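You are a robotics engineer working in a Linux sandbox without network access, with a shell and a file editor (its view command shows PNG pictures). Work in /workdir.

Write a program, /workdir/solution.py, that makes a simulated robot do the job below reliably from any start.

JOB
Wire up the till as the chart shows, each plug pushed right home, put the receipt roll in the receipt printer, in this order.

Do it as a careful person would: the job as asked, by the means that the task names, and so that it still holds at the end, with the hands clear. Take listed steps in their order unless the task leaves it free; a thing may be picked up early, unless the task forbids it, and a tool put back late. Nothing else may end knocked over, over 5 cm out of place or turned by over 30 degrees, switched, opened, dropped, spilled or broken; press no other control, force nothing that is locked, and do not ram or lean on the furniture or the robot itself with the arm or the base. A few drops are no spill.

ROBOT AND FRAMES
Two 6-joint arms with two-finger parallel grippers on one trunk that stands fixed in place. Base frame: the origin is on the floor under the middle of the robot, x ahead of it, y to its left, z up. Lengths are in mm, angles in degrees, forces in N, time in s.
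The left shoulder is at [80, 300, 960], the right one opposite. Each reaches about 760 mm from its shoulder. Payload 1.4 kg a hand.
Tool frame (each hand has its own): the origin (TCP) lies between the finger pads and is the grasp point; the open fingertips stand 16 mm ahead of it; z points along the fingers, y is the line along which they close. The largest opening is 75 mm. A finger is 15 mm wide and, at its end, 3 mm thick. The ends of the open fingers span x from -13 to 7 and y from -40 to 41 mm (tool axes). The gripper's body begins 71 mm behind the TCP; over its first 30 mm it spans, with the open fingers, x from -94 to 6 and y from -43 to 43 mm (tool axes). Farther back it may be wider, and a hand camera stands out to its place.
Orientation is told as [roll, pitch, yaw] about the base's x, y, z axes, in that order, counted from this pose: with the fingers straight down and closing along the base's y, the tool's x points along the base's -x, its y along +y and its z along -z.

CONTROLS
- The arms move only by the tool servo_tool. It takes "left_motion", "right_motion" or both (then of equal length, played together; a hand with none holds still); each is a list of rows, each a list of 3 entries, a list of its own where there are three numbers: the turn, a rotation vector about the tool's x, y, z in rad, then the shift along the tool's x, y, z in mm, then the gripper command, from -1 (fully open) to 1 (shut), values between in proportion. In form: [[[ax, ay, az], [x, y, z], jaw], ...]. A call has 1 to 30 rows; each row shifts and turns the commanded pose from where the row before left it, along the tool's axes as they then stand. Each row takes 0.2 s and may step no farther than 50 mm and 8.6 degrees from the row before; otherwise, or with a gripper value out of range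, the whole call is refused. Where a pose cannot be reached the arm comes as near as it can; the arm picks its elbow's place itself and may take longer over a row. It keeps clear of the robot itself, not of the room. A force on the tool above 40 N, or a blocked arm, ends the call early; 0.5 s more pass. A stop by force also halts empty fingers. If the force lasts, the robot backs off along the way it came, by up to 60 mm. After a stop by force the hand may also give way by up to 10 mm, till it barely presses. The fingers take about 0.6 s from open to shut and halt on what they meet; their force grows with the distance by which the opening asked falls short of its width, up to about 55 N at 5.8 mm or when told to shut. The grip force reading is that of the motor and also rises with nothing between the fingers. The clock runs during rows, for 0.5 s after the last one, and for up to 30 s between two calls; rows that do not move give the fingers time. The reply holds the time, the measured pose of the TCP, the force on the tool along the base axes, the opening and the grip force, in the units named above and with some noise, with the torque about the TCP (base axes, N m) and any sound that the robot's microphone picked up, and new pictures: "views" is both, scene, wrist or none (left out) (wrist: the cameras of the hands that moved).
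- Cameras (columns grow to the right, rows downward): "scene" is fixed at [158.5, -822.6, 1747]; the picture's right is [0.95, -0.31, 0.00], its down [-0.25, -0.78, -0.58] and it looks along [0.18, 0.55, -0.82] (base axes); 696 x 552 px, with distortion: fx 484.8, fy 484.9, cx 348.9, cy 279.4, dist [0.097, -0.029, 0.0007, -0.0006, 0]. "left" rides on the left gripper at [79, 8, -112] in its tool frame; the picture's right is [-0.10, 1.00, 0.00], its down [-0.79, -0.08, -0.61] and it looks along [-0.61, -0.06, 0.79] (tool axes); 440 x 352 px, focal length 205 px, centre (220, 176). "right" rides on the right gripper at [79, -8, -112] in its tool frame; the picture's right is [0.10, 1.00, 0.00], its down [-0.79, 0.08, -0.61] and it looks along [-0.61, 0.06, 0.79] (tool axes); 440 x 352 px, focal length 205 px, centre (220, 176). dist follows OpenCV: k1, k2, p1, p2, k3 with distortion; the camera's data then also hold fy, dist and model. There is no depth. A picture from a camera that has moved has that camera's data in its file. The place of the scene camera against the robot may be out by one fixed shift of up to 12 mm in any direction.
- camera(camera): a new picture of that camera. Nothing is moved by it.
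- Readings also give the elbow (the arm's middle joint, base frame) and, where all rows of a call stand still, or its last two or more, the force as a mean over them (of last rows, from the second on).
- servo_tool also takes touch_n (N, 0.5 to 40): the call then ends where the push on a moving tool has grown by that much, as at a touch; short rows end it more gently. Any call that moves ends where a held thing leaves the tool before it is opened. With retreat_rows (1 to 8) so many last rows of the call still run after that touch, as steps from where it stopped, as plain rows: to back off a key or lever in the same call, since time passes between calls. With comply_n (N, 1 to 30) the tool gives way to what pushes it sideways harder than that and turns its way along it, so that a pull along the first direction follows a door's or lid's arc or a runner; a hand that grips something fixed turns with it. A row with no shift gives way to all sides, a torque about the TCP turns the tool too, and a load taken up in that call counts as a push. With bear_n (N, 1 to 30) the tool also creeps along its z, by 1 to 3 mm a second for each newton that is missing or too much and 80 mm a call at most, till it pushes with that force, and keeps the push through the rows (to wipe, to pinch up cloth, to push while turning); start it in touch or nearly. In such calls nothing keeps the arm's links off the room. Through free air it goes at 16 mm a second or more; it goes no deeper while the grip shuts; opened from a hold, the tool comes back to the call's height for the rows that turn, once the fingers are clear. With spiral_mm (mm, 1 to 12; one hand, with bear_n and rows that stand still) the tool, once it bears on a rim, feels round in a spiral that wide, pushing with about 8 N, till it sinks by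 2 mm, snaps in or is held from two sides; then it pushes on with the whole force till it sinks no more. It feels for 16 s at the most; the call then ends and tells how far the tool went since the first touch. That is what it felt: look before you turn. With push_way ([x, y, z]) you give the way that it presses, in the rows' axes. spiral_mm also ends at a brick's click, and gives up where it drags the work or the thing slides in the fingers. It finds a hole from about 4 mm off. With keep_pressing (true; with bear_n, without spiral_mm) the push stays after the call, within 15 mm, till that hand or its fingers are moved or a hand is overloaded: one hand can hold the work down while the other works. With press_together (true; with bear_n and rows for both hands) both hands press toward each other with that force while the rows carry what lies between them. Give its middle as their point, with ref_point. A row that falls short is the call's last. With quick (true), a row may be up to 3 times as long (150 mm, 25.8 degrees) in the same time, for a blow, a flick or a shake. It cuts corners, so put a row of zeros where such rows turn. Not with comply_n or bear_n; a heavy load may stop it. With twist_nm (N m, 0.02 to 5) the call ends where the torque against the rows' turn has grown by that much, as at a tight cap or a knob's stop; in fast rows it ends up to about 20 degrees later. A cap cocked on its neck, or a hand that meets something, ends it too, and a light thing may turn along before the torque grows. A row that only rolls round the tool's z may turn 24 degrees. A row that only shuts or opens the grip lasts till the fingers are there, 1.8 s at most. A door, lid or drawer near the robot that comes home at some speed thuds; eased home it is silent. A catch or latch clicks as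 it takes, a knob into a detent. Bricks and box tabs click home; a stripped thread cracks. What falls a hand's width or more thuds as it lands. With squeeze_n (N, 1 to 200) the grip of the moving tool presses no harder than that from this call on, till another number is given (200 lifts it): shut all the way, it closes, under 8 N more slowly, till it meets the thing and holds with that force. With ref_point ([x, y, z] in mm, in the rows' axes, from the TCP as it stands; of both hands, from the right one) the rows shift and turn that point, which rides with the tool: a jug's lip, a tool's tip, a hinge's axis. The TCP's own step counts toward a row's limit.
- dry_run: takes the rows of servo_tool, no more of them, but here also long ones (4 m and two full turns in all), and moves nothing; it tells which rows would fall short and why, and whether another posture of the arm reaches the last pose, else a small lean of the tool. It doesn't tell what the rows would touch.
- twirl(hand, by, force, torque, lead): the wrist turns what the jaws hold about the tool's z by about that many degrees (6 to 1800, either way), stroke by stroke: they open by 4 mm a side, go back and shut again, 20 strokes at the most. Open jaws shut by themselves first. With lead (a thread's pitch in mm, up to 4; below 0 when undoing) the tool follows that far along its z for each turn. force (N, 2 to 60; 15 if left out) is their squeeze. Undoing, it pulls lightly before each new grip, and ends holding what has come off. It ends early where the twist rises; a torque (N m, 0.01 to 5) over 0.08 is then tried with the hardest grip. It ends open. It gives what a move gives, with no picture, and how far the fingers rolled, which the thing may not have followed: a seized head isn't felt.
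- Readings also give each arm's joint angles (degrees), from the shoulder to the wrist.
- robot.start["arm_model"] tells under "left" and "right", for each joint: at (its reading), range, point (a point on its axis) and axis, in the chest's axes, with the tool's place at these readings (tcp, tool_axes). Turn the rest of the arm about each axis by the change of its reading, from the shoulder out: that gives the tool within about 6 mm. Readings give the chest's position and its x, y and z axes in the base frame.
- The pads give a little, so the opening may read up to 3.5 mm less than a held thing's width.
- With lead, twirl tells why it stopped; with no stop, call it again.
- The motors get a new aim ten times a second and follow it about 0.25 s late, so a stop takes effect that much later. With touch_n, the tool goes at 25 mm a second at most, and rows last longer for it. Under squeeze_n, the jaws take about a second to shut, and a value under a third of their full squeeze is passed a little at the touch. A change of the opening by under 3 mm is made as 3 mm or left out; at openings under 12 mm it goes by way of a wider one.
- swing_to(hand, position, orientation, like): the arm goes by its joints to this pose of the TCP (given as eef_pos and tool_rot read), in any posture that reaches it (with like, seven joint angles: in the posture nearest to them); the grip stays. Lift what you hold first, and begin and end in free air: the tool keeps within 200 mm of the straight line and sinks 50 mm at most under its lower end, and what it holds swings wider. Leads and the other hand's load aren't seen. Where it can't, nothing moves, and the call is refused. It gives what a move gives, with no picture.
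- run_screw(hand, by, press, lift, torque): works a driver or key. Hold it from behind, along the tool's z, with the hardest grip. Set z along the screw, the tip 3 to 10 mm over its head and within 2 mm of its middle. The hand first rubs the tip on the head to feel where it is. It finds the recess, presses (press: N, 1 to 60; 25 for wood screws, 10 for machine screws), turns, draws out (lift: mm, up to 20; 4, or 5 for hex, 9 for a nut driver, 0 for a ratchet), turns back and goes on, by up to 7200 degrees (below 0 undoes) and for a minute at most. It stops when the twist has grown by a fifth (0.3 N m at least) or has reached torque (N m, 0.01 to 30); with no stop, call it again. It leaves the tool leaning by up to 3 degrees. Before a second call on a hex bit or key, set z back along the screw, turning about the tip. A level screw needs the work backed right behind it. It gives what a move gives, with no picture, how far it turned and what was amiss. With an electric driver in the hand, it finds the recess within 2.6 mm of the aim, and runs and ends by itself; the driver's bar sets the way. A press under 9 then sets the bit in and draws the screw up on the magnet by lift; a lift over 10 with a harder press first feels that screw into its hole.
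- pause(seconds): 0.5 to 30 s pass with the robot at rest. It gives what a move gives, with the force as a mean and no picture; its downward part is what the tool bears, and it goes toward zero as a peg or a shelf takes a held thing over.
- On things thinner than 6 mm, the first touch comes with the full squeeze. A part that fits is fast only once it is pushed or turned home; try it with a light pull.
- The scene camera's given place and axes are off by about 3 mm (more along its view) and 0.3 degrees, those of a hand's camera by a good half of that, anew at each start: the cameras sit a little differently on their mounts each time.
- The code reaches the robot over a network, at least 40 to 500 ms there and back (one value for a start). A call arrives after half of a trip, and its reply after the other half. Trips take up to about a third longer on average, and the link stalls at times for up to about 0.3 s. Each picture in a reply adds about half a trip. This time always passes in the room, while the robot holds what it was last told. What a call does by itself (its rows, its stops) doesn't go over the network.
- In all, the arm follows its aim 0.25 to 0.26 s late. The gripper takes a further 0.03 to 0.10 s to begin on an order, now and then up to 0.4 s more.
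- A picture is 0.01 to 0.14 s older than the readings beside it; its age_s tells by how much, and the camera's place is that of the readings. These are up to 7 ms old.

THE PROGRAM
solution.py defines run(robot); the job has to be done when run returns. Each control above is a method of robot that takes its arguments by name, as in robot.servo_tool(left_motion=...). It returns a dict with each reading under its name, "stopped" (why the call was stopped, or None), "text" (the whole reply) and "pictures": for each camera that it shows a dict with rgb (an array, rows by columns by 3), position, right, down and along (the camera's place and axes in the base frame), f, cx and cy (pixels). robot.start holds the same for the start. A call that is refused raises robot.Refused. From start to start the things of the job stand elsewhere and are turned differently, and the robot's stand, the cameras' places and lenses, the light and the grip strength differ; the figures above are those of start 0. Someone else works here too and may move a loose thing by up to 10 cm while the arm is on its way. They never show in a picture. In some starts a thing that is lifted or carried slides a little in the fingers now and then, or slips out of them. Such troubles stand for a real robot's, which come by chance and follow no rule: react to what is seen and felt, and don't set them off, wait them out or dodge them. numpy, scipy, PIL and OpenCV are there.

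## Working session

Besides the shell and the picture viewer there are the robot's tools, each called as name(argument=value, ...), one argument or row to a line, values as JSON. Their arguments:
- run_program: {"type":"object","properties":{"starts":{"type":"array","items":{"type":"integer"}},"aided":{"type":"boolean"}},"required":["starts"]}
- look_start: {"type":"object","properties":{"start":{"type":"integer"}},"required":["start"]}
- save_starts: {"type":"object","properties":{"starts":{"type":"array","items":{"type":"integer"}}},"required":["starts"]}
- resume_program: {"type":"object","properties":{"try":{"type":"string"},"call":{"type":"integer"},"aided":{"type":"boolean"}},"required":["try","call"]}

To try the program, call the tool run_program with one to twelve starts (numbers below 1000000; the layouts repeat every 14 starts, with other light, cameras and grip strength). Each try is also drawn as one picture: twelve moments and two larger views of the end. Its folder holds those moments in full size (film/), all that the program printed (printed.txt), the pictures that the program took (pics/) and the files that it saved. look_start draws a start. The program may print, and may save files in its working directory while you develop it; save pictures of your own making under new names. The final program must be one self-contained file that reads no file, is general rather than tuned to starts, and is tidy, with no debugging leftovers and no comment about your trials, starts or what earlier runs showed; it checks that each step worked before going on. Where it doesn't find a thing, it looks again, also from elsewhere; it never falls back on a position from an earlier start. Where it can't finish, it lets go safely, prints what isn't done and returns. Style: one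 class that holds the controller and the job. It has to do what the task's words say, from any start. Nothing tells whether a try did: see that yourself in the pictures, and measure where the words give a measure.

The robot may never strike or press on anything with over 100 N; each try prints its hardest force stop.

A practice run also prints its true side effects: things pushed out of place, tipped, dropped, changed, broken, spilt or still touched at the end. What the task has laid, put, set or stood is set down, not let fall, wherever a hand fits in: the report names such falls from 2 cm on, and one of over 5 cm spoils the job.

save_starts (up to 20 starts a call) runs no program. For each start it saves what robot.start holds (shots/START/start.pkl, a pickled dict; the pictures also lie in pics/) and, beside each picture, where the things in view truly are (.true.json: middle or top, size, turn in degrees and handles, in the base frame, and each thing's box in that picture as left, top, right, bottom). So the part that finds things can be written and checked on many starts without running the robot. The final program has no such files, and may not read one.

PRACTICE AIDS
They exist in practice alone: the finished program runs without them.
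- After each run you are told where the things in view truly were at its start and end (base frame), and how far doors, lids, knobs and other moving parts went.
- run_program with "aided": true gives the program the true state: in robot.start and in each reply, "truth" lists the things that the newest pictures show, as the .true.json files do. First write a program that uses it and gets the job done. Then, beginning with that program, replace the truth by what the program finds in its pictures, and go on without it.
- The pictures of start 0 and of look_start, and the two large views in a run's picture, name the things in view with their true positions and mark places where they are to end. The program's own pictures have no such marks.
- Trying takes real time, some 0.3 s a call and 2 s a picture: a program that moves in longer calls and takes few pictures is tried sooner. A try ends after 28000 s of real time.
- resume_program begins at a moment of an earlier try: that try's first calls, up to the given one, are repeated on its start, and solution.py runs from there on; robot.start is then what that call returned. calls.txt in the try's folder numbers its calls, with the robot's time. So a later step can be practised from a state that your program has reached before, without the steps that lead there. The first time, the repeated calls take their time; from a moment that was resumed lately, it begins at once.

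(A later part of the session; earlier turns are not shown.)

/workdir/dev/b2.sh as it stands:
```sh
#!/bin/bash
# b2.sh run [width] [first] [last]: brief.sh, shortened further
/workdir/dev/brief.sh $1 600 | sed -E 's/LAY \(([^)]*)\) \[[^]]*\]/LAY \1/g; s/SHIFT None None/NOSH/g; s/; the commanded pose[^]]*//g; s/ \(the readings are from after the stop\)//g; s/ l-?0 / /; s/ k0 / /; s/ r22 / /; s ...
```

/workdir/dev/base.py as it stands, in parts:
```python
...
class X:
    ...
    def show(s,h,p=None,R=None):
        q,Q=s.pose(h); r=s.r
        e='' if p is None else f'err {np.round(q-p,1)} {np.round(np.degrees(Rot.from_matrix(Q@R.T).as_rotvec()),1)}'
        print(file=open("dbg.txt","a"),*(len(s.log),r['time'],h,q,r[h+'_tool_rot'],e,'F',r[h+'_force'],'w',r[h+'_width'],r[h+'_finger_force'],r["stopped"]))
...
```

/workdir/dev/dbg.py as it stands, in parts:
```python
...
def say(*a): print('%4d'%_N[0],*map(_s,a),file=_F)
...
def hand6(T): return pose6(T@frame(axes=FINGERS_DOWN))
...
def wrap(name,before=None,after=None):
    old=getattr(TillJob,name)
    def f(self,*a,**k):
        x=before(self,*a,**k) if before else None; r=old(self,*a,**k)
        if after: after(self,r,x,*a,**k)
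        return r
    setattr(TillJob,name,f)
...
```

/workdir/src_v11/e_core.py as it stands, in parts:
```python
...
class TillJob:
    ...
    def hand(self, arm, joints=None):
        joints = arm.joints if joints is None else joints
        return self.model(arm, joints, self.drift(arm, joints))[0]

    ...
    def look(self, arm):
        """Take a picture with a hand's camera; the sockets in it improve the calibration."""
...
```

View /workdir/pics/show.png

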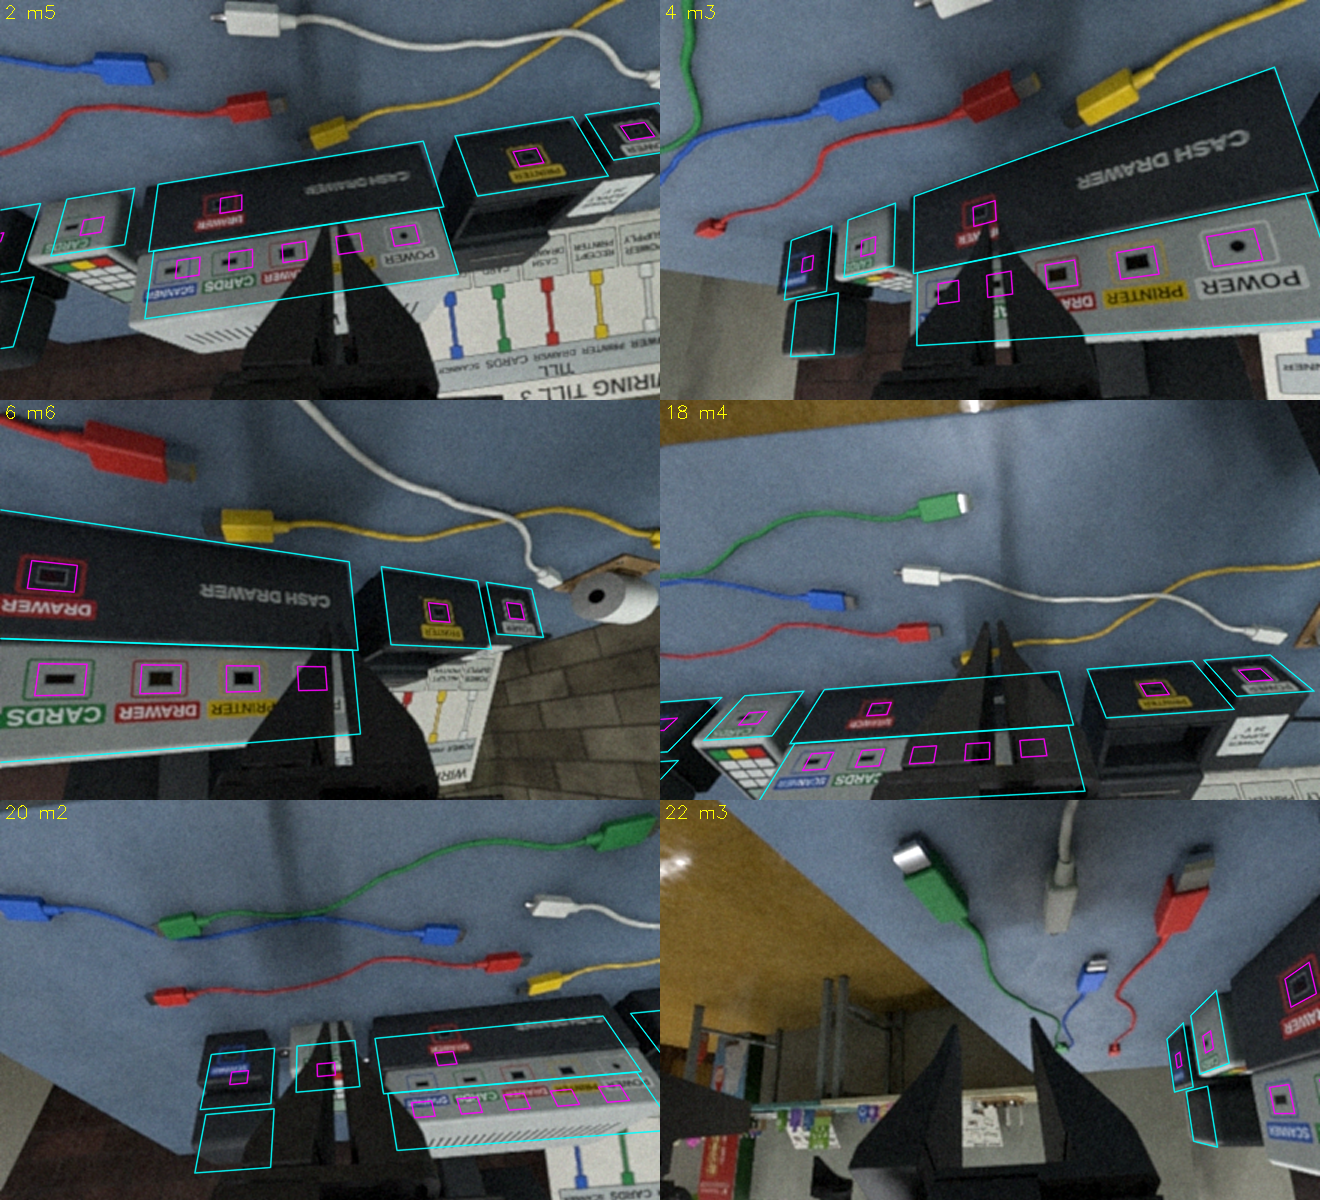

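```bash
cd /workdir && cat > dev/mont.py <<'E'
import sys,glob,cv2,numpy as np,os
run=sys.argv[1]; ns=[int(a) for a in sys.argv[2].split(',')]
fs={int(os.path.basename(f).split('_')[0]):f for f in glob.glob(f'/workdir/runs/{run}/pics/*t.png')}
ims=[]
for n in ns:
    k=min(fs,key=lambda a:abs(a-n)); im=cv2.imread(fs[k]); im=np.clip(im*1.2,0,255).astype(np.uint8)
    cv2.putText(im,os.path.basename(fs[k])[:-4],(4,16),0,0.55,(0,255,255),1); ims.append(im)
while len(ims)%3: ims.append(ims[0]*0)
cv2.imwrite('/workdir/pics/show.png',np.vstack([np.hstack(ims[i:i+3]) for i in range(0,len(ims),3)]))
E
python dev/mont.py 062_start323 23,27,30,35,39,53,56,58,70,73,76,79
```

```text
(no output)
```

View /workdir/pics/show.png

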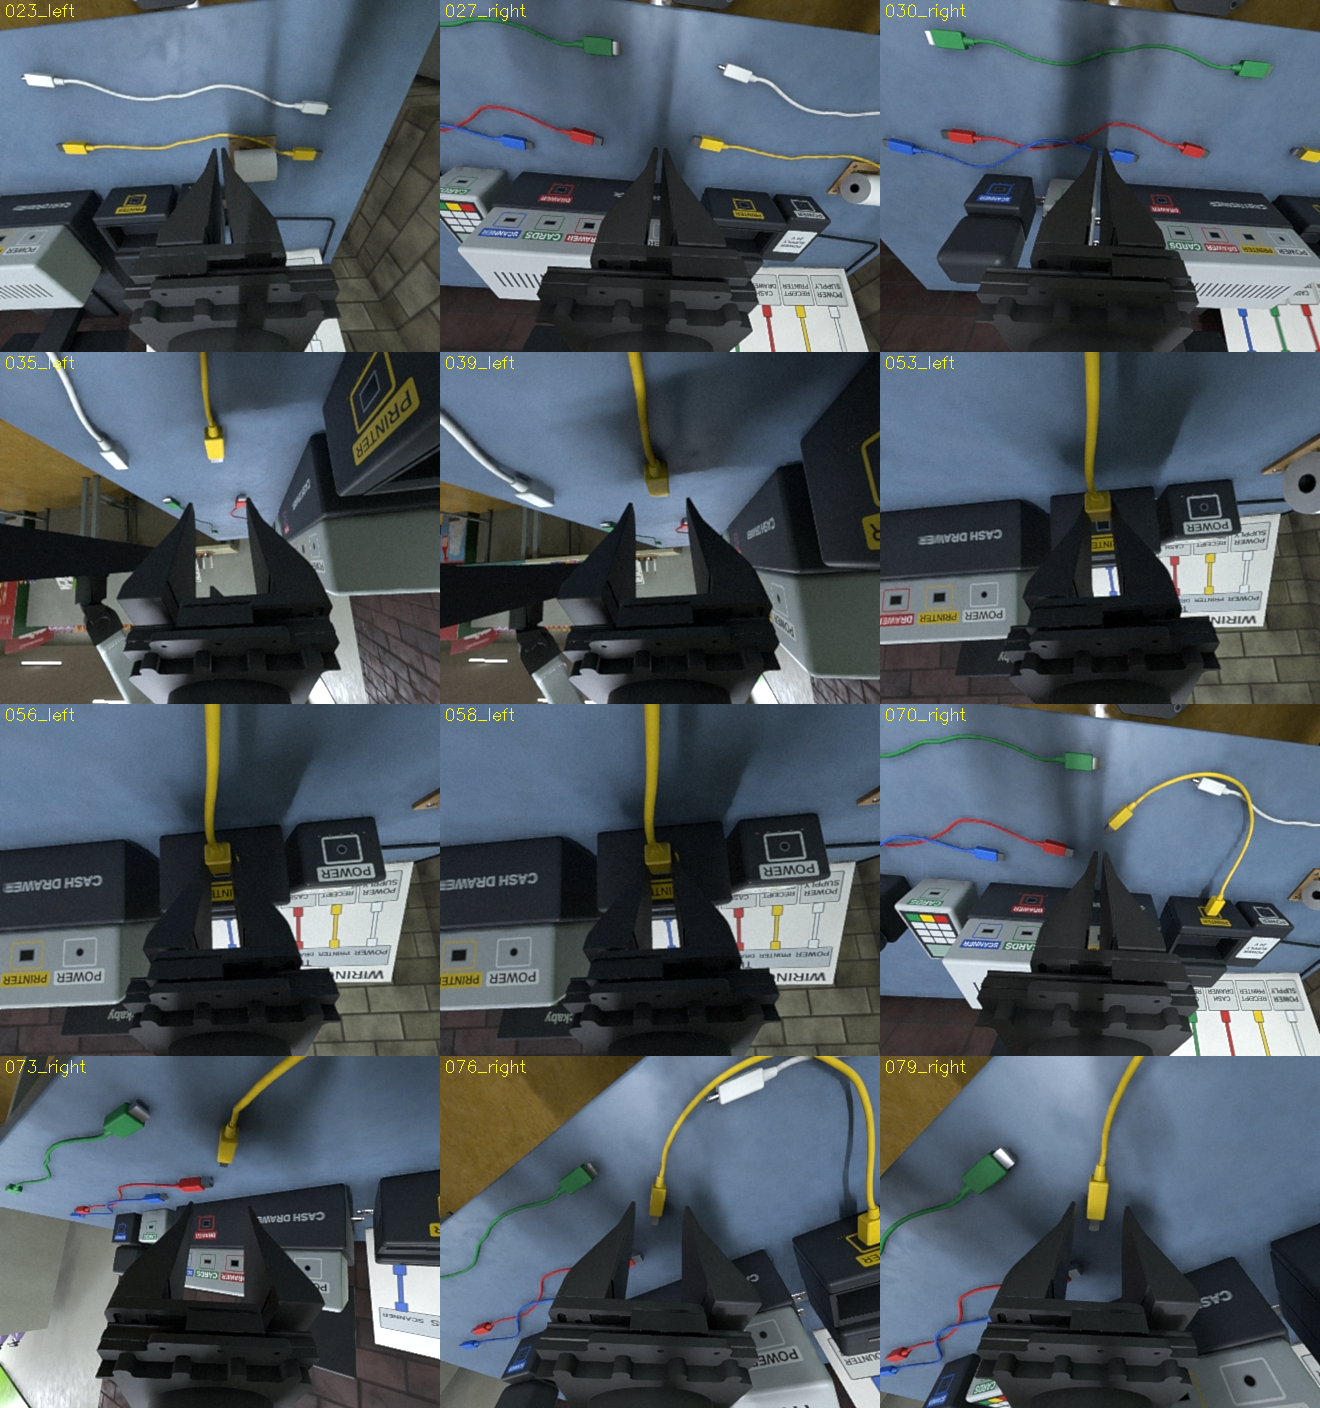

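```bash
cd /workdir && python dev/mont.py 062_start323 91,93,95,98,102,104,106,109,111,113,116,118
```

```text
(no output)
```

View /workdir/pics/show.png

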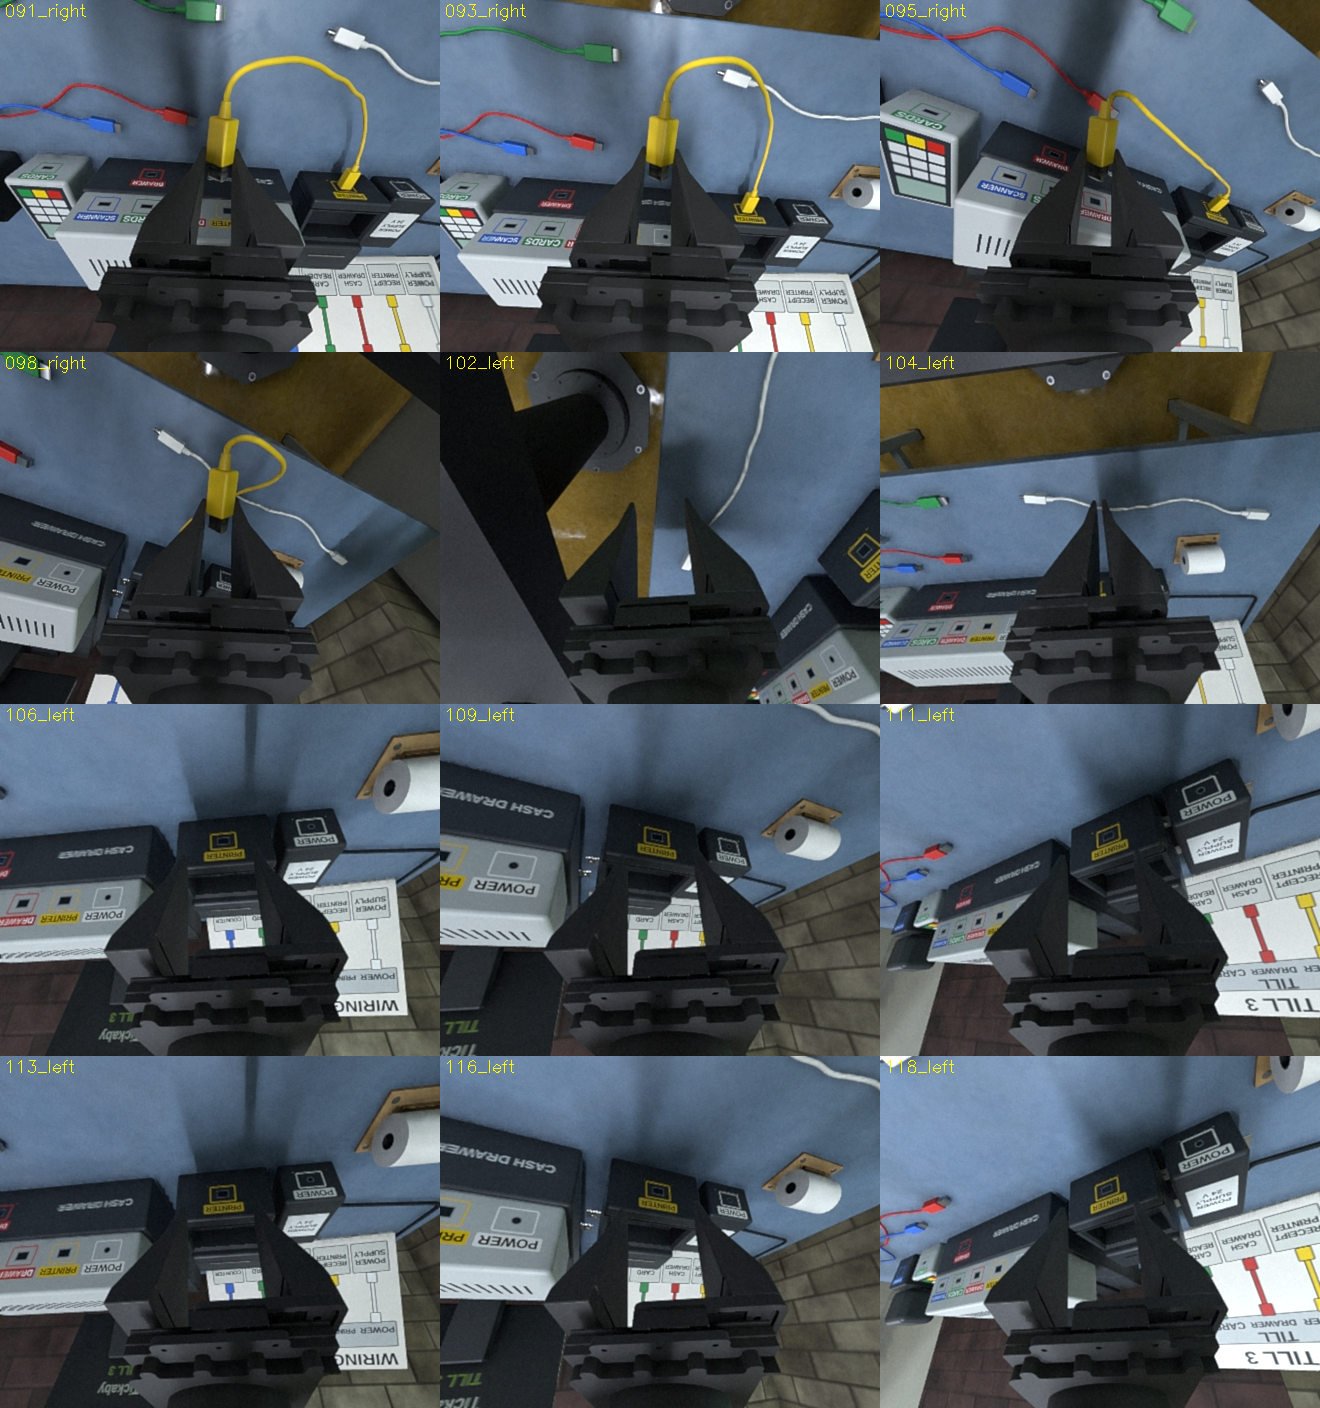

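```bash
cd /workdir && cat src/e_core.py
```

```text
# ---------------------------------------------------------------- the robot and its job

JOINTS = [0, 1, 3, 4, 5, 6]  # the readings that belong to real joints
SLACK = np.array([0.3, 1.05, 0.9, 0.85, 0.7, 0.68])  # degrees a joint trails its aim, through friction
STIFFNESS = np.array([80.0, 80.0, 80.0, 10.0, 10.0, 10.0])  # N m per rad
SPARE = np.array([[6, 6, 22, 6, 6, 6], [6, 6, 10, 6, 6, 6]])  # degrees that a plan keeps from the joints' limits
SIDE_PLAY = 1.5  # mm by which the hand swings on unread when an arm that reaches sideways pushes ahead
DISCORD = 100  # the squared miss, in standard deviations, from which a measured camera pose is taken to be false
STILL = 4  # rows that let an arm come to rest
AHEAD, DOWN = np.array([1.0, 0, 0]), np.array([0, 0, -1.0])

# This order of the leads keeps each low socket free of hanging ones until it has its plug.
ORDER = ["yellow", "white", "red", "green", "blue"]
# The pushes that drive a plug home, in N: ever harder, and to one side or another to free it where it binds.
PUSHES = np.array([(8, 0, 0), (15, 0, 0), (21, 0, 0), (25, 0, -2),
                   (28, 0, -4), (29, 0, 3), (30, 3, -1), (31, -3, -1)], float)
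PUSHING_ELBOW, PICKING_ELBOW = 45, 44  # degrees that the elbow has to stay bent for a push, and for a grip
HANGING = 340.0  # the height of the top of a lead whose other end just clears the table
INSPECTIONS = (0, 25), (25, 25), (-25, 25), (45, 25), (-45, 40), (-30, 50), (-60, 40)  # yaw and tilt to look at a plug
# How far a plug may seem to stand out of its socket: if it is right home, if it still holds, and if it is only askew.
SNUG, HOLDING, ASKEW = 0.8, 1.7, 3.5
PATIENCE = 15  # setbacks at one step before it is given up

# How the hand is turned against a thing, how much wider the fingers stand than it, and where on it they land.
Grip = namedtuple("Grip", "tilt lean skew room slide lift")

# Ways to hold a plug for a socket, as (tilt, lean, slide). A later group serves where the arm can use none before it:
# a very steep one for a socket close to the trunk, leaning ones for a socket far to the side.
HOLDS = [[*product((43, 48.5, 35), [0], (-3, -7, -10, 1)), (27, 0, -10), (27, 0, -13), (20, 0, -13)],
         [(14, 0, -15)],
         [*product((48.5, 55), (30, -30), (-3, -7))]]
BY_THE_CORD = -45  # the slide of a grip on the cord behind a plug


class Setback(Exception):
    """A step did not work."""


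def loose_plug(colour, pose, share, fresh):
    """The record of a plug on the table: share tells how well it was seen, fresh that nothing has moved since."""
    return SimpleNamespace(kind=colour, pose=pose, share=share, fresh=fresh, socket=None, home=False, gap=0, nudges=0)


def is_plain(grip):
    return abs(grip.lean) < 5


def fellow(socket):
    """The socket at the other end of this one's lead."""
    return next(name for name in SOCKETS if name != socket and SOCKETS[name][0] == SOCKETS[socket][0])


def twists(socket):
    """Whether a lead that comes down from this socket is apt to turn its other plug on its side."""
    return socket.startswith("till") and SOCKETS[socket][0] != "white"


def tool_reading(reply, name):
    return frame(reply[name + "_eef_pos"], euler(*reply[name + "_tool_rot"]) @ FINGERS_DOWN)


class TillJob:
    def __init__(self, robot):
        self.robot, self.reply = robot, robot.start
        self.pops = 0  # how often a plug was heard to come out unmeant, since they were last checked
        self.arms = [self.make_arm(name, first) for name, first in (("left", 6), ("right", 21))]
        self.take(robot.start)
        for arm in self.arms:
            arm.aim = arm.rest = arm.joints
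        self.rough = self.till = np.eye(4)  # the till in the base frame: first guess and best estimate
        self.errors, self.fixes, self.fit = np.zeros(len(ERROR_SPREAD)), [], None
        self.order, self.plugs, self.roll, self.roll_loaded = list(ORDER), [], None, False
        self.setbacks, self.boldness, self.dice = Counter(), 0, np.random.default_rng(0)
        self.litter = {kind: np.zeros(TABLE_GRID.shape[:2], np.float32) for kind in (*PAINT, "felt")}
        self.litter["edge"] = (TABLE_GRID[..., 0] < TABLE_FRONT + 2).astype(np.float32)  # a finger would catch on it

    def make_arm(self, name, first):
        start = self.robot.start
        model, chest = start["arm_model"][name], np.array(start["chest position"])
        axes, limits = np.array(model["axis"])[JOINTS], np.array(model["range"])[JOINTS].T
        limits[0, 2] = max(limits[0, 2], 10)  # the elbow is never quite stretched
        tool = frame(model["tcp"] + chest, Rotation.from_matrix(np.transpose(model["tool_axes"])).as_matrix())
        arm = SimpleNamespace(
            name=name, side=1 if name == "left" else -1, axes=axes / np.linalg.norm(axes, axis=1)[:, None],
            points=np.array(model["point"])[JOINTS] + chest, zero=np.array(model["at"])[JOINTS],
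            limits=limits, tool=tool, joints=np.array(start[name + "_joint angles"])[JOINTS],
            errors=slice(first, first + 15), travel=0.0, opening=FULL_OPENING, width=FULL_OPENING, held=None,
            table=np.array([-0.2, 0.15]), ready=False, parked=False)
        arm.mount = inverse(tool_reading(start, name)) @ make_view(start["pictures"][name]).pose
        return arm

    def other(self, arm):
        return self.arms[arm is self.arms[0]]

    # ------------------------------------------------------------ where the hands truly are

    def model(self, arm, joints, drift=0):
        """The hand's and its camera's pose, and how the camera's changes with the errors and the joints."""
        offsets, stand, mount = np.split(self.errors[arm.errors], [6, 9])
        tool, jacobian = forward(arm, joints + offsets + drift)
        hand = inverse(self.till) @ shifted(tool, stand)
        camera = hand @ nudged(arm.mount, mount)

        def at_camera(axes, pivot):
            change = np.kron(np.eye(2), axes)
            change[:3, 3:] = np.radians(np.cross(axes.T, camera[:3, 3] - pivot)).T
            return change

        by_joints = at_camera(self.till[:3, :3].T, hand[:3, 3]) @ jacobian
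        by_errors = np.zeros((6, len(self.errors)))
        by_errors[:, :6] = -at_camera(self.till[:3, :3].T, 0)
        by_errors[:, arm.errors] = np.hstack([by_joints, -by_errors[:, :3], np.kron(np.eye(2), hand[:3, :3])])
        return hand, camera, by_errors, by_joints

    def likeness(self, arm, joints, travel):
        """Covariance of the joints' leftover error in this posture with that at each fix."""
        apart = np.linalg.norm([fix.joints - joints for fix in self.fixes], axis=1)
        since = np.abs([fix.travel - travel for fix in self.fixes])
        return ([fix.arm is arm for fix in self.fixes]
                * (DRIFT ** 2 * np.exp(-(apart / 50) ** 2 / 2) + PLAY ** 2 * np.exp(-since / 15)))

    def calibrate(self):
        """Fit the till's place and the arms' errors to the camera poses measured so far.

        An earlier one that all the others contradict was a false match, and is dropped."""
        self.fixes = self.fixes[-120:]
        likeness = np.kron([self.likeness(fix.arm, fix.joints, fix.travel) for fix in self.fixes], np.ones((6, 6)))
        for _ in range(3 if len(self.fixes) < 12 else 1):
            _, cameras, by_errors, by_joints = zip(*(self.model(fix.arm, fix.joints) for fix in self.fixes))
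            misses = np.concatenate([difference(fix.pose, camera) for fix, camera in zip(self.fixes, cameras)])
            by_errors, by_joints = np.vstack(by_errors), np.vstack(by_joints)
            trust = np.linalg.inv((by_errors * ERROR_SPREAD ** 2) @ by_errors.T + likeness * (by_joints @ by_joints.T)
                                  + block_diag(*(fix.noise for fix in self.fixes)))
            weights = trust @ (misses + by_errors @ self.errors)
            self.errors = ERROR_SPREAD ** 2 * (weights @ by_errors)
            self.till = nudged(self.rough, self.errors[:6])
        self.fit = SimpleNamespace(by_errors=by_errors, by_joints=by_joints, trust=trust, weights=weights)
        discords = [weights[i:i + 6] @ np.linalg.solve(trust[i:i + 6, i:i + 6], weights[i:i + 6])
                    for i in range(0, len(weights), 6)]
        if max(discords) > max(DISCORD, discords[-1]) and len(discords) > 2:
            del self.fixes[np.argmax(discords)]
            self.calibrate()

    def drift(self, arm, joints):
        if not self.fixes:
            return np.zeros(6)
        travel = arm.travel + np.linalg.norm(joints - arm.joints)
        return np.repeat(self.likeness(arm, joints, travel), 6) * self.fit.weights @ self.fit.by_joints

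    def hand(self, arm, joints=None):
        joints = arm.joints if joints is None else joints
        return self.model(arm, joints, self.drift(arm, joints))[0]

    def joints_for(self, arm, pose, near=None, spare=SPARE):
        """The joint readings at which the hand is truly at this pose, or None if it is out of reach."""
        offsets, stand, _ = np.split(self.errors[arm.errors], [6, 9])
        goal, (low, high) = shifted(self.till @ pose, -stand), arm.limits + np.multiply([[1], [-1]], spare)
        if near is None:
            wrist = carry(goal, [-43, 0, -240]) - arm.points[0]
            swing = -arm.side * np.degrees(np.arctan2(wrist[1], wrist[0]))
            near = np.clip([swing, 25, 90, 30, 90, 0] - offsets, low, high)
        limits = offsets + [np.minimum(low, near - 1), np.maximum(high, near + 1)]
        joints, miss = solve_joints(arm, goal, near + offsets, limits)
        return None if miss > 0.5 else joints - offsets - self.drift(arm, joints - offsets)

    def look(self, arm):
        """Take a picture with a hand's camera; the sockets in it improve the calibration."""
        self.drive(arm, [], still=1, views="wrist")
        view = make_view(self.reply["pictures"][arm.name])
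        _, view.pose, by_errors, by_joints = self.model(arm, arm.joints, self.drift(arm, arm.joints))
        view.table = arm.table
        if arm.held and not arm.held.known:
            self.sight_held(view, arm.held)
        self.mask_gripper(view, arm)
        unmarked = view.free.copy()
        for thing in filter(None, self.plugs + [self.roll]):
            pose = view.pose @ thing.in_camera if thing is arm.held else thing.pose
            if carry(inverse(view.pose), pose[:3, 3])[2] > 60:
                for part in parts_of(thing.kind):
                    cover(view.free, project(view, carry(pose, part)), 1 if thing is arm.held else 2)
        covariance = ((by_errors * ERROR_SPREAD ** 2) @ by_errors.T + (DRIFT ** 2 + PLAY ** 2) * by_joints @ by_joints.T
                      + spread(0.3, 0.3, 0.3, 0.1, 0.1, 0.1))
        if self.fixes:
            shared = ((by_errors * ERROR_SPREAD ** 2) @ self.fit.by_errors.T
                      + by_joints @ self.fit.by_joints.T * np.repeat(self.likeness(arm, arm.joints, arm.travel), 6))
            covariance -= shared @ self.fit.trust @ shared.T
        view.marks, pose, noise = track(view, covariance)
        if view.marks:
            self.fixes.append(SimpleNamespace(arm=arm, joints=arm.joints, travel=arm.travel,
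                                              pose=pose, noise=noise, marks=view.marks))
            self.calibrate()
            view.pose = self.model(arm, arm.joints, self.drift(arm, arm.joints))[1]
        view.free = unmarked
        hue = table_hue(view)
        view.table = arm.table = arm.table if hue is None else hue
        return view

    @staticmethod
    def sight_held(view, thing):
        """Measure how a thing sits in the fingers, as the median of its last three sightings."""
        view.free[GRIPPER_ROW:] = 0
        loose = spread(4, 2, 4, 0.5, 0.5, 0.5) if thing.kind == "roll" else spread(1, 3, 3, 0.5, 5, 0.5)
        gripped = view.pose @ thing.gripped
        fit = best_fit(fit_outline(view, gripped @ frame(shift), thing.kind, loose, (6, 3, 2, 1.5), TINT_AT_SOCKETS)
                       for shift in ((0, 0, 0), (0, -3, 0), (0, 3, 0), (0, 0, -4), (0, 0, 4)))
        if fit.share > 0.4:
            thing.sightings.append(difference(inverse(gripped) @ fit.pose, np.eye(4)))
        if thing.sightings:
            thing.in_camera = thing.gripped @ nudged(np.eye(4), np.median(thing.sightings[-3:], 0))

    @staticmethod
    def mask_gripper(view, arm):
        """Mask the fingers; a thing between them tells more closely where they are."""
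        view.free[GRIPPER_ROW:] = 0
        middle, margin = ((arm.mount @ arm.held.in_camera)[1, 3], 2) if arm.held else (0, 5)
        for finger in finger_corners(arm.width):
            cover(view.free, project(view, finger + [0, middle, 0], arm.mount), margin)

    def in_hand(self, arm):
        """The pose of the held thing in the tool frame."""
        return nudged(arm.mount, self.errors[arm.errors][9:]) @ arm.held.in_camera

    # ------------------------------------------------------------ moving

    def take(self, reply):
        """Note the readings of a reply."""
        self.reply = reply
        self.pops += "heard: pop" in reply["text"]
        for arm in self.arms:
            rounded = np.array(reply[arm.name + "_joint angles"])[JOINTS]
            joints = solve_joints(arm, tool_reading(reply, arm.name), rounded)[0]
            arm.travel += max(0.0, np.linalg.norm(joints - arm.joints) - 0.15)
            arm.joints, arm.width = joints, reply[arm.name + "_width"]

    def drive(self, arm, aims, still=STILL, **options):
        """Lead the joints' aims through these values; False if the robot stopped on the way."""
        jaw, rows, aims = 1 - 2 * arm.opening / FULL_OPENING, [], list(aims) or [arm.aim]
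        pose = forward(arm, arm.aim)[0]
        for aim in aims + aims[-1:] * (still - 1):
            for step in between(pose, forward(arm, aim)[0], 45, 8):
                move, pose = inverse(pose) @ step, step
                rows.append([turn_vector(move[:3, :3]).tolist(), move[:3, 3].tolist(), jaw])
        arm.aim = aims[-1]
        for first in range(0, len(rows), 30):
            try:
                self.take(self.robot.servo_tool(**{arm.name + "_motion": rows[first:first + 30]}, **options))
            except self.robot.Refused as refusal:
                arm.aim = arm.joints
                raise Setback(f"a move was refused ({refusal})") from refusal
            if self.reply["stopped"] or "commanded pose" in self.reply["text"] or "out of reach" in self.reply["text"]:
                self.restart_aim(arm)
                break
        if arm.held and arm.width < arm.held.width - 4:
            raise Setback(f"the {arm.held.kind} slipped out of the fingers")
        return arm.aim is aims[-1]

    def restart_aim(self, arm):
        """After a call that ended early, make the arm's aim the pose where it stands."""
        ending = self.reply
        if "commanded pose" not in ending["text"]:
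            with suppress(self.robot.Refused):
                self.take(self.robot.swing_to(hand=arm.name, position=ending[arm.name + "_eef_pos"],
                                              orientation=ending[arm.name + "_tool_rot"],
                                              like=ending[arm.name + "_joint angles"]))
        arm.aim, self.reply = arm.joints, ending

    def follow(self, arm, poses, pace=30.0):
        """Move the hand through these poses at pace mm a row, leading each joint by its slack.

        Where a joint lands short, its aim is taken to lie a little short too."""
        pose, joints, lead, aims = self.hand(arm), arm.joints, np.clip(arm.aim - arm.joints, -SLACK, SLACK), []
        for goal in poses:
            for pose in between(pose, goal, pace, pace / 5):
                following = self.joints_for(arm, pose, joints, 1)
                if following is None or np.abs(following - joints).max() > 30:
                    raise Setback("a pose is out of reach")
                change, joints = following - joints, following
                lead = np.where(abs(change) > 0.03, np.sign(change) * SLACK, lead)
                aims.append(joints + lead)
        if not self.drive(arm, aims):
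            raise Setback(f"the arm was stopped ({self.reply['stopped'] or 'out of reach'})")
        arm.aim = arm.aim - 0.3 * np.clip(joints - arm.joints, -2, 2) * (abs(change) > 0.2)

    def joint_step(self, arm, joints, step):
        """The change of the joints that nudges the hand by a small step."""
        jacobian = forward(arm, joints)[1]
        step = np.kron(np.eye(2), self.till[:3, :3]) @ step
        return np.linalg.solve(jacobian.T @ jacobian + 1e-3 * np.eye(6), jacobian.T @ step)

    def give(self, arm, joints, force, point):
        """How far each joint's aim has to lead for a force on a point of the tool frame."""
        tool, jacobian = forward(arm, joints)
        force = self.till[:3, :3] @ force
        load = np.r_[np.degrees(force), np.cross(tool[:3, :3] @ point, force)]
        return np.degrees(load @ jacobian / 1000 / STIFFNESS)

    def stance(self, arm, goal, way):
        """The joints at a goal, and their change for each mm along way."""
        joints = self.joints_for(arm, goal, arm.joints, 1)
        if joints is None:
            raise Setback("a pose is out of reach")
        return joints, self.joint_step(arm, joints, np.r_[way, 0, 0, 0])

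    def settle(self, arm, goal, way, within, tries, beyond=0.0, force=0.0):
        """Run up to a pose along way, again and again, until the hand lands within so many mm of it.

        Every joint arrives from the same side each time. With beyond, the run is aimed so much farther,
        to end in touch, and then leans on with the force; only the miss across the way counts."""
        for _ in range(tries):
            joints, advance = self.stance(arm, shifted(goal, way * beyond), way)
            lead = np.copysign(SLACK, advance)
            back = np.copysign(np.maximum(abs(advance) * (7 + 1.5 * beyond), 0.2), advance)
            aims = [joints - back - 1.3 * lead] * 2 + [joints - back + 0.3 * lead]
            aims += [joints + lead - back * share for share in (0.75, 0.5, 0.25, 0, 0)]
            if force:
                lean = self.give(arm, joints, force * way, tip_of(arm.held.kind, self.in_hand(arm)))
                aims += [aims[-1] + lean / 2, aims[-1] + lean]
            if not self.drive(arm, aims):
                raise Setback(f"the arm was stopped ({self.reply['stopped'] or 'out of reach'})")
            miss = difference(goal, self.hand(arm))
            if beyond:
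                miss = np.r_[miss[:3] - way * (miss[:3] @ way), 0, 0, 0]
            change = self.joint_step(arm, joints, miss)
            arm.aim = arm.aim - change / max(2, np.abs(change).max())
            if np.linalg.norm(miss) < within:
                return

    def press(self, arm, goal, force):
        """Push toward a pose with a pulse of this force, keeping the soft wrist straight."""
        size = np.linalg.norm(force)
        joints, advance = self.stance(arm, goal, force / size)
        ramp = np.r_[min(2.5, size / 4):size:4.5] / size
        lean = self.give(arm, joints, force, tip_of(arm.held.kind, self.in_hand(arm)))
        self.drive(arm, joints + np.copysign(SLACK, advance) + np.outer(np.r_[ramp, 1, 1, 1, ramp[::-1]], lean))

    def set_jaws(self, arm, opening, **options):
        """Open or shut the fingers; a stop by force halts them, and then they are told again."""
        arm.opening = opening
        for _ in range(3):
            if self.drive(arm, [], still=6, **options):
                return

    # ------------------------------------------------------------ finding a way

    def obstacles(self, arm, with_roll=True):
        """Boxes round what this arm's hand has to keep clear of."""
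        boxes = [box[:2] for box in DEVICES.values()] + BACKGROUND
        boxes += [SOCKETS[plug.socket][1] + np.array([(-42, -9, -7), (0, 9, 7)]) for plug in self.plugs if plug.socket]
        other = self.other(arm)
        bodies = [(carry(self.hand(other, other.rest), hand_balls(20)[:, :3]), 40)]
        if with_roll and self.roll and self.roll is not arm.held:
            bodies.append((carry(self.roll.pose, parts_of("roll")[0]), 1))
        return np.array(boxes + [(points.min(0) - margin, points.max(0) + margin) for points, margin in bodies])

    def clearances(self, arm, poses, opening, load=np.zeros((0, 3)), boxes=None):
        """The distance of the hand and its load from the obstacles, at each of these poses."""
        balls = np.vstack([hand_balls(opening), np.c_[load, np.zeros(len(load))]])
        boxes = self.obstacles(arm) if boxes is None else boxes
        return np.array([ball_distance(pose, balls, boxes) for pose in poses])

    def reaches(self, arm, poses, joints=None, margin=25.0):
        """Whether the arm can pass through these poses, without a jump of its joints and with its links clear."""
        lows, highs = np.transpose([box[:2] for box in DEVICES.values()], (1, 0, 2))
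        other, balls = self.other(arm), hand_balls(25)
        resting = skeleton(other, other.rest)[1].reshape(-1, 1, 1, 3)
        for pose in poses:
            before, joints = joints, self.joints_for(arm, pose, joints)
            if joints is None or (before is not None and np.abs(joints - before).max() > 30):
                return False
            tool, links = skeleton(arm, joints)
            if (box_distance(carry(pose @ inverse(tool), links[2])[:, None], lows, highs).min() < WRIST_RADIUS
                    or ball_distance(tool, balls, TRUNK) < 11 + margin / 2.5
                    or np.linalg.norm(links - resting, axis=-1).min() < ARMS_APART + margin):
                return False
        return True

    def crossings(self, arm, start, goal):
        """Ways from one pose to another: straight, by way of an easy posture, and as the joints would go."""
        middle = (start[:3, 3] + goal[:3, 3]) / 2
        ways = [[start, goal], [start, frame(middle, hand_axes(self.bearing(arm, middle), 25)), goal]]
        ends = [self.joints_for(arm, start, arm.joints), self.joints_for(arm, goal)]
        if ends[0] is not None and ends[1] is not None:
            ways.append([start, *(self.hand(arm, joints) for joints in np.linspace(*ends, 7)[1:-1]), goal])
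        return ways

    def travel(self, arm, goal, height=150.0, pull=(0, 0, 0)):
        """Take the hand to a pose by a short free way that crosses at about this height or more.

        pull shifts the top of the first rise, so that a lead in the hand stays slack."""
        start, opening = self.hand(arm), max(arm.width, arm.opening)
        load = carry(self.in_hand(arm), np.vstack(parts_of(arm.held.kind))) if arm.held else np.zeros((0, 3))
        ends = self.clearances(arm, [start, goal], opening, load)
        ways = []
        for rise, back, share in product((0, 45, 90, -25), (1000, -70, -130), (1, 0)[:1 + np.any(pull)]):
            up, over = (shifted(pose, [min(0, back - pose[0, 3]), 0, max(0, height + rise - pose[2, 3])])
                        for pose in (shifted(start, np.multiply(pull, share)), goal))
            flat = [self.joints_for(arm, pose) is None for pose in (up, over)]  # at full stretch the hand cannot rise
            for crossing in self.crossings(arm, start if flat[0] else up, goal if flat[1] else over):
                stops = [start, *crossing, goal]
                way = [pose for a, b in zip(stops, stops[1:]) for pose in between(a, b, 30, 6)]
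                drawbacks = 10 * (1 - share) + 25 * (rise < 0) + 8 * (len(crossing) > 3) + 60 * sum(flat)
                ways.append((len(way) + drawbacks, way))
        boxes, rated = self.obstacles(arm), []
        for length, way in sorted(ways, key=lambda item: item[0]):
            if rated and length > min(rated)[0]:
                break
            apart = np.linalg.norm([[pose[:3, 3] - end[:3, 3] for end in (start, goal)] for pose in way], axis=2)
            wanted = np.minimum((ends - 2 + 0.1 * apart).min(1), 18)
            lack = (wanted - self.clearances(arm, way, opening, load, boxes)).max()
            if lack < 10 and self.reaches(arm, way, arm.joints, 0):
                rated.append((length + 4 * max(lack, 0), len(rated), way))
        if not rated:
            if start[2, 3] < 230 and not arm.held:
                self.follow(arm, [shifted(start, [-15, 0, 40])], 12)
            raise Setback("there is no free way")
        arm.parked = False
        self.follow(arm, min(rated)[2])

    def bearing(self, arm, point):
        """The direction of a point from the arm's shoulder."""
        way = point - carry(inverse(self.till), arm.points[0])
        return np.degrees(np.arctan2(way[1], way[0]))

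    def park(self, arm):
        """Draw an arm back to its own side."""
        for out in (580, 460, 380, 320, 260):
            pose = inverse(self.till) @ frame((280, arm.side * out, TABLE_HEIGHT + 200), FINGERS_DOWN)
            joints = self.joints_for(arm, pose)
            if not arm.parked and joints is not None and self.clearances(arm, [pose], 20)[0] > 20:
                self.travel(arm, pose, 170)
                arm.parked, arm.rest = True, joints

    def turn_to(self, arm):
        """Make room for this arm to work; if the other cannot go back, keep clear of it where it is."""
        other = self.other(arm)
        try:
            self.park(other)
        except Setback:
            other.rest = other.joints
```

```bash
cd /workdir && cat dev/dbg.py; cat dev/none.py; cat build.sh; cat dev/b3.sh; ls dev/x_*
```

```text
# ======================================================== development only
import pickle as _pk, time as _time, traceback as _tb
np.set_printoptions(precision=1,suppress=True,linewidth=220)
_LOG=[]; _F=open('dbg.txt','a',buffering=1); _N=[0]
def _s(a):
    if isinstance(a,(float,np.floating)): return '%.2f'%a
    if isinstance(a,np.ndarray): return '['+' '.join('%.1f'%x for x in a.ravel())+']'
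    return str(a)
def say(*a): print('%4d'%_N[0],*map(_s,a),file=_F)
class Rec:
    def __init__(s,robot): s._r=robot; s.start=robot.start; s.Refused=robot.Refused; _LOG.append(('start',{},robot.start))
    def __getattr__(s,n):
        def f(**k):
            r=getattr(s._r,n)(**k); _N[0]+=1; _LOG.append((n,k,{a:b for a,b in r.items() if a!='pictures'}))
            extra=[l for l in r['text'].split('\n') if not l.startswith(('left_','right_','chest','time','stops so far','picture','{','left joints','right joints','head'))]
            if extra and n!='camera': say('!!',extra)
            return r
        return f
def pose6(T): return np.r_[T[:3,3],Rotation.from_matrix(T[:3,:3]).as_euler('xyz',degrees=True)].round(1)
def hand6(T): return pose6(T@frame(axes=FINGERS_DOWN))
def p3(T): return '(%.0f %.0f %.0f / %.0f)'%(*T[:3,3],heading(T))
def dump(): _pk.dump(_LOG,open('log.pkl','wb'))
def wrap(name,before=None,after=None):
    old=getattr(TillJob,name)
    def f(self,*a,**k):
        x=before(self,*a,**k) if before else None; r=old(self,*a,**k)
        if after: after(self,r,x,*a,**k)
        return r
    setattr(TillJob,name,f)
def _after_look(self,v,before,arm,*a,**k):
    h=arm.held; v.hand=self.hand(arm); v.mount=inverse(v.hand)@v.pose
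    say('  look',arm.name[0],'marks',v.marks,hand6(v.hand),'corr',difference(v.hand,before)[:3],*(('held',_best[0],pose6(frame(axes=hand_axes(0,47))@self.in_hand(arm))) if h else ()))
    _LOG.append(('view',dict(arm=arm.name,n=_N[0],pose=v.pose,hand=v.hand,mount=v.mount,marks=v.marks,joints=arm.joints,width=arm.width,travel=arm.travel,till=self.till,nominal=arm.mount,table=v.table,
        fix=(self.fixes[-1].pose,self.fixes[-1].noise) if v.marks else None,held=h and (h.kind,h.in_camera,h.gripped),plugs=[(p.kind,p.pose,p.socket) for p in self.plugs],roll=self.roll and self.roll.pose),self.reply))
wrap('look',lambda s,arm,*a,**k:s.hand(arm),_after_look)
wrap('drive',lambda s,arm,*a,**k:(arm.joints,arm.aim),lambda s,r,x,arm,aims,*a,**k:_LOG.append(('drive',dict(n=_N[0],arm=arm.name,q0=x[0],a0=x[1],q=arm.joints,a=arm.aim,rows=len(aims)),None)))
def p4(T): return p3(T)+('R%.0f'%roll_of(T) if abs(roll_of(T))>3 else '')+('P%.0f'%np.degrees(-T[2,0]) if abs(T[2,0])>.06 else '')
def g4(g): return '(t%g l%.0f k%g r%g s%g u%g)'%tuple(g)
wrap('note_table',None,lambda s,*a:say('  table',*['%s%s%.1f%s'%(p.kind[0],p4(p.pose),p.share,'' if p.fresh else '?') for p in s.plugs if not p.socket],'roll',s.roll and p3(s.roll.pose)))
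_cur=[None]
wrap('attempt',lambda s,name,*a:_cur.__setitem__(0,name))
wrap('plan_shift',None,lambda s,r,*a:say('SHIFT',r and p3(r[2]),r and r[3]))
wrap('laying_way',None,lambda s,r,x,arm,so,place:r and say('LAY',p3(place),pose6(r[2]@s.in_hand(arm)).round().astype(int).tolist()[2:]))
def _state(s): _pk.dump({k:v for k,v in vars(s).items() if k not in('robot','reply')},open('state_%d.pkl'%_N[0],'wb'))
wrap('recover',lambda s,why:(_state(s),say('SETBACK',_cur[0],':',why,[a.width for a in s.arms])))
wrap('pick',lambda s,arm,plug,grip,**k:say('WORK',_cur[0],':',arm.name[0],plug.kind,p4(plug.pose),g4(grip)),lambda s,r,x,arm,thing,grip,**k:say('  picked w',arm.width,'prior',pose6(frame(axes=hand_axes(0,47))@s.in_hand(arm))))
_sock=[None]
def _nose(s,arm): return s.nose(arm)-SOCKETS[_sock[0]][1]
wrap('push_home',lambda s,arm,socket,*a:(_sock.__setitem__(0,socket),say('  aligned',_nose(s,arm))),lambda s,r,x,arm,socket,*a:say('HOME' if r and [p for p in s.plugs if p.socket==socket and p.home] else 'STUCK MISSED' if r else 'MISSED',socket))
wrap('press',None,lambda s,r,x,arm,goal,force:say('  press',int(force[0]),_nose(s,arm)) if arm.held and _sock[0] else 0)
_fo=fit_outline; _best=[0]
def best_fit(fits):
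    r=max(fits,key=lambda f:f.share); _best[0]=r.share; return r
_gap=gap_of
def gap_of(view,plug):
    r=_gap(view,plug); say('  out',plug.socket,r,_best[0]); return r
def run(robot):
    j=TillJob(Rec(robot)); t=_time.time()
    try: (experiment if 'experiment' in globals() else TillJob.run)(j)
    except BaseException: say(_tb.format_exc()); raise
    finally: say('END',j.reply['time'],'real %.0f'%(_time.time()-t),'cpu %.0f'%_time.process_time(),{k:int(v) for k,v in j.setbacks.items() if v>=1}); dump()
wrap('check_bay',None,lambda s,r,x:say('BAY ok',_best[0]))
wrap('take_roll',lambda s:say('WORK roll',p3(s.roll.pose)),lambda s,r,x:say('  picked w',r.width))
_print=print
def print(*a,**k):
    if k or not str(a[0]).startswith('Setback'): _print(*a,**k)
wrap('rake',lambda s,plug:say('RAKE',p4(plug.pose)))
wrap('firm_up',lambda s,plug:(_sock.__setitem__(0,plug.socket),say('!! firm_up',plug.socket,plug.gap)))
wrap('reseat',lambda s,plug:say('!! reseat'))
#!/bin/bash
# build.sh [extra dev file]: src/*.py -> dev/main.py ; solution.py = main + dbg + extra ; "final" = main only
cd /workdir; cat src/*.py > dev/main.py
if [ "$1" = final ]; then cp dev/main.py solution.py; else cat dev/main.py dev/dbg.py dev/$1 > solution.py; fi
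python -m py_compile solution.py
#!/bin/bash
# b3.sh run [width] [first] [last]: b2.sh without the clean steps
/workdir/dev/b2.sh $1 400 1 200 | grep -v -E "^ ?[0-9]+ [A-Za-z ]+: [lr] [a-z]+ \([^)]*\) +(\([^)]*\) )?w[0-9.]+ (LAY [^A-Z]*)?(<posture> )?HOME$" | sed -E 's/ : ([lr]) (yellow|white|red|green|blue)/ \1/; s/power supply/psu/; s/card reader/cr/; s/SHIFT /SH/g; s/ [5-9]\//\//g; s/the fingers //; s/\) 0( |$)/)\1/g; s/(NOSH )+/NOSH /g' | cut -c1-${2:-130} | sed -n "${3:-1},${4:-25}p"
dev/x_blue.py
dev/x_cap.py
dev/x_end.py
dev/x_firm.py
dev/x_force.py
dev/x_four.py
dev/x_lay9.py
dev/x_rake.py
```

```bash
cd /workdir && cat > dev/x_stop.py <<'E'
class _Stop(BaseException): pass
STOP_AT=101
def _chk(s,*a,**k):
    if _N[0]>=STOP_AT: raise _Stop()
wrap('drive',_chk)
wrap('set_jaws',None,lambda s,r,x,arm,o,**k:say('  jaws',o,'->',arm.width,s.reply[arm.name+'_finger_force'],s.reply[arm.name+'_force'],hand6(s.hand(arm))))
wrap('let_go',None,lambda s,r,x,arm,*a:(say('  let_go w',arm.width,hand6(s.hand(arm)))))
wrap('lay_down',None,lambda s,r,x,arm,*a:(s.look(arm),say('  laid')))
def experiment(j):
    try: j.run()
    except _Stop: pass
E
./build.sh x_stop.py; sed -n 78,92p runs/062_start323/calls.txt
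```

```text
78 269.7 s servo_tool
79 270.8 s servo_tool
80 274.5 s servo_tool
81 275.6 s servo_tool
82 280.1 s servo_tool
83 281.2 s servo_tool
84 284.8 s servo_tool
85 285.8 s servo_tool
86 289.6 s servo_tool
87 290.6 s servo_tool
88 295.1 s servo_tool
89 296.1 s servo_tool
90 300.7 s servo_tool
91 306.9 s servo_tool
92 307.9 s servo_tool
```

run_program(
  starts=[323],
)

```text
start 323: the program ran to its end; ended at 317 s after 102 calls; force stops 0; side effects: till lead white b is still touched; picture: runs/063_start323/film.png
truly, at the start (base frame, mm): white lead middle [345.0, 136.0, 743.0]; white plug middle [312.0, -35.0, 746.0], turned 169.0 degrees; white plug middle [377.0, 306.0, 746.0], turned -11.0 degrees; yellow lead middle [419.0, 135.0, 744.0]; yellow plug middle [408.0, -43.0, 747.0], turned 173.0 degrees; yellow plug middle [450.0, 305.0, 747.0], turned -7.0 degrees; red lead middle [416.0, -395.0, 743.0]; red plug middle [417.0, -226.0, 747.0], turned -11.0 degrees; red plug middle [426.0, -567.0, 747.0], turned 177.0 degrees; green lead middle [305.0, -370.0, 743.0]; green plug middle [303.0, -197.0, 745.0], turned 1.0 degrees; green plug middle [307.0, -544.0, 745.0], turned -179.0 degrees; blue lead middle [450.0, -496.0, 745.0]; blue plug middle [438.0, -330.0, 746.0], turned -8.0 degrees; blue plug middle [454.0, -661.0, 745.0], turned 167.0 degrees; receipt roll middle [450.0, 225.0, 769.0], turned 0.0 degrees
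truly, at the end (base frame, mm): white lead middle [342.0, -120.0, 994.0]; white plug middle [334.0, -118.0, 818.0], turned 85.0 degrees; white plug middle [391.0, -124.0, 1156.0], turned -90.0 degrees; yellow lead middle [398.0, -55.0, 792.0]; yellow plug middle [481.0, 30.0, 780.0], turned -90.0 degrees; yellow plug middle [480.0, -150.0, 843.0], turned -90.0 degrees; red lead middle [416.0, -395.0, 743.0]; red plug middle [417.0, -226.0, 747.0], turned -11.0 degrees; red plug middle [426.0, -567.0, 747.0], turned 177.0 degrees; green lead middle [305.0, -370.0, 743.0]; green plug middle [305.0, -197.0, 745.0], turned -2.0 degrees; green plug middle [307.0, -544.0, 745.0], turned -179.0 degrees; blue lead middle [450.0, -496.0, 745.0]; blue plug middle [438.0, -330.0, 746.0], turned -8.0 degrees; blue plug middle [454.0, -661.0, 745.0], turned 167.0 degrees; receipt roll middle [450.0, 225.0, 769.0], turned 0.0 degrees
```

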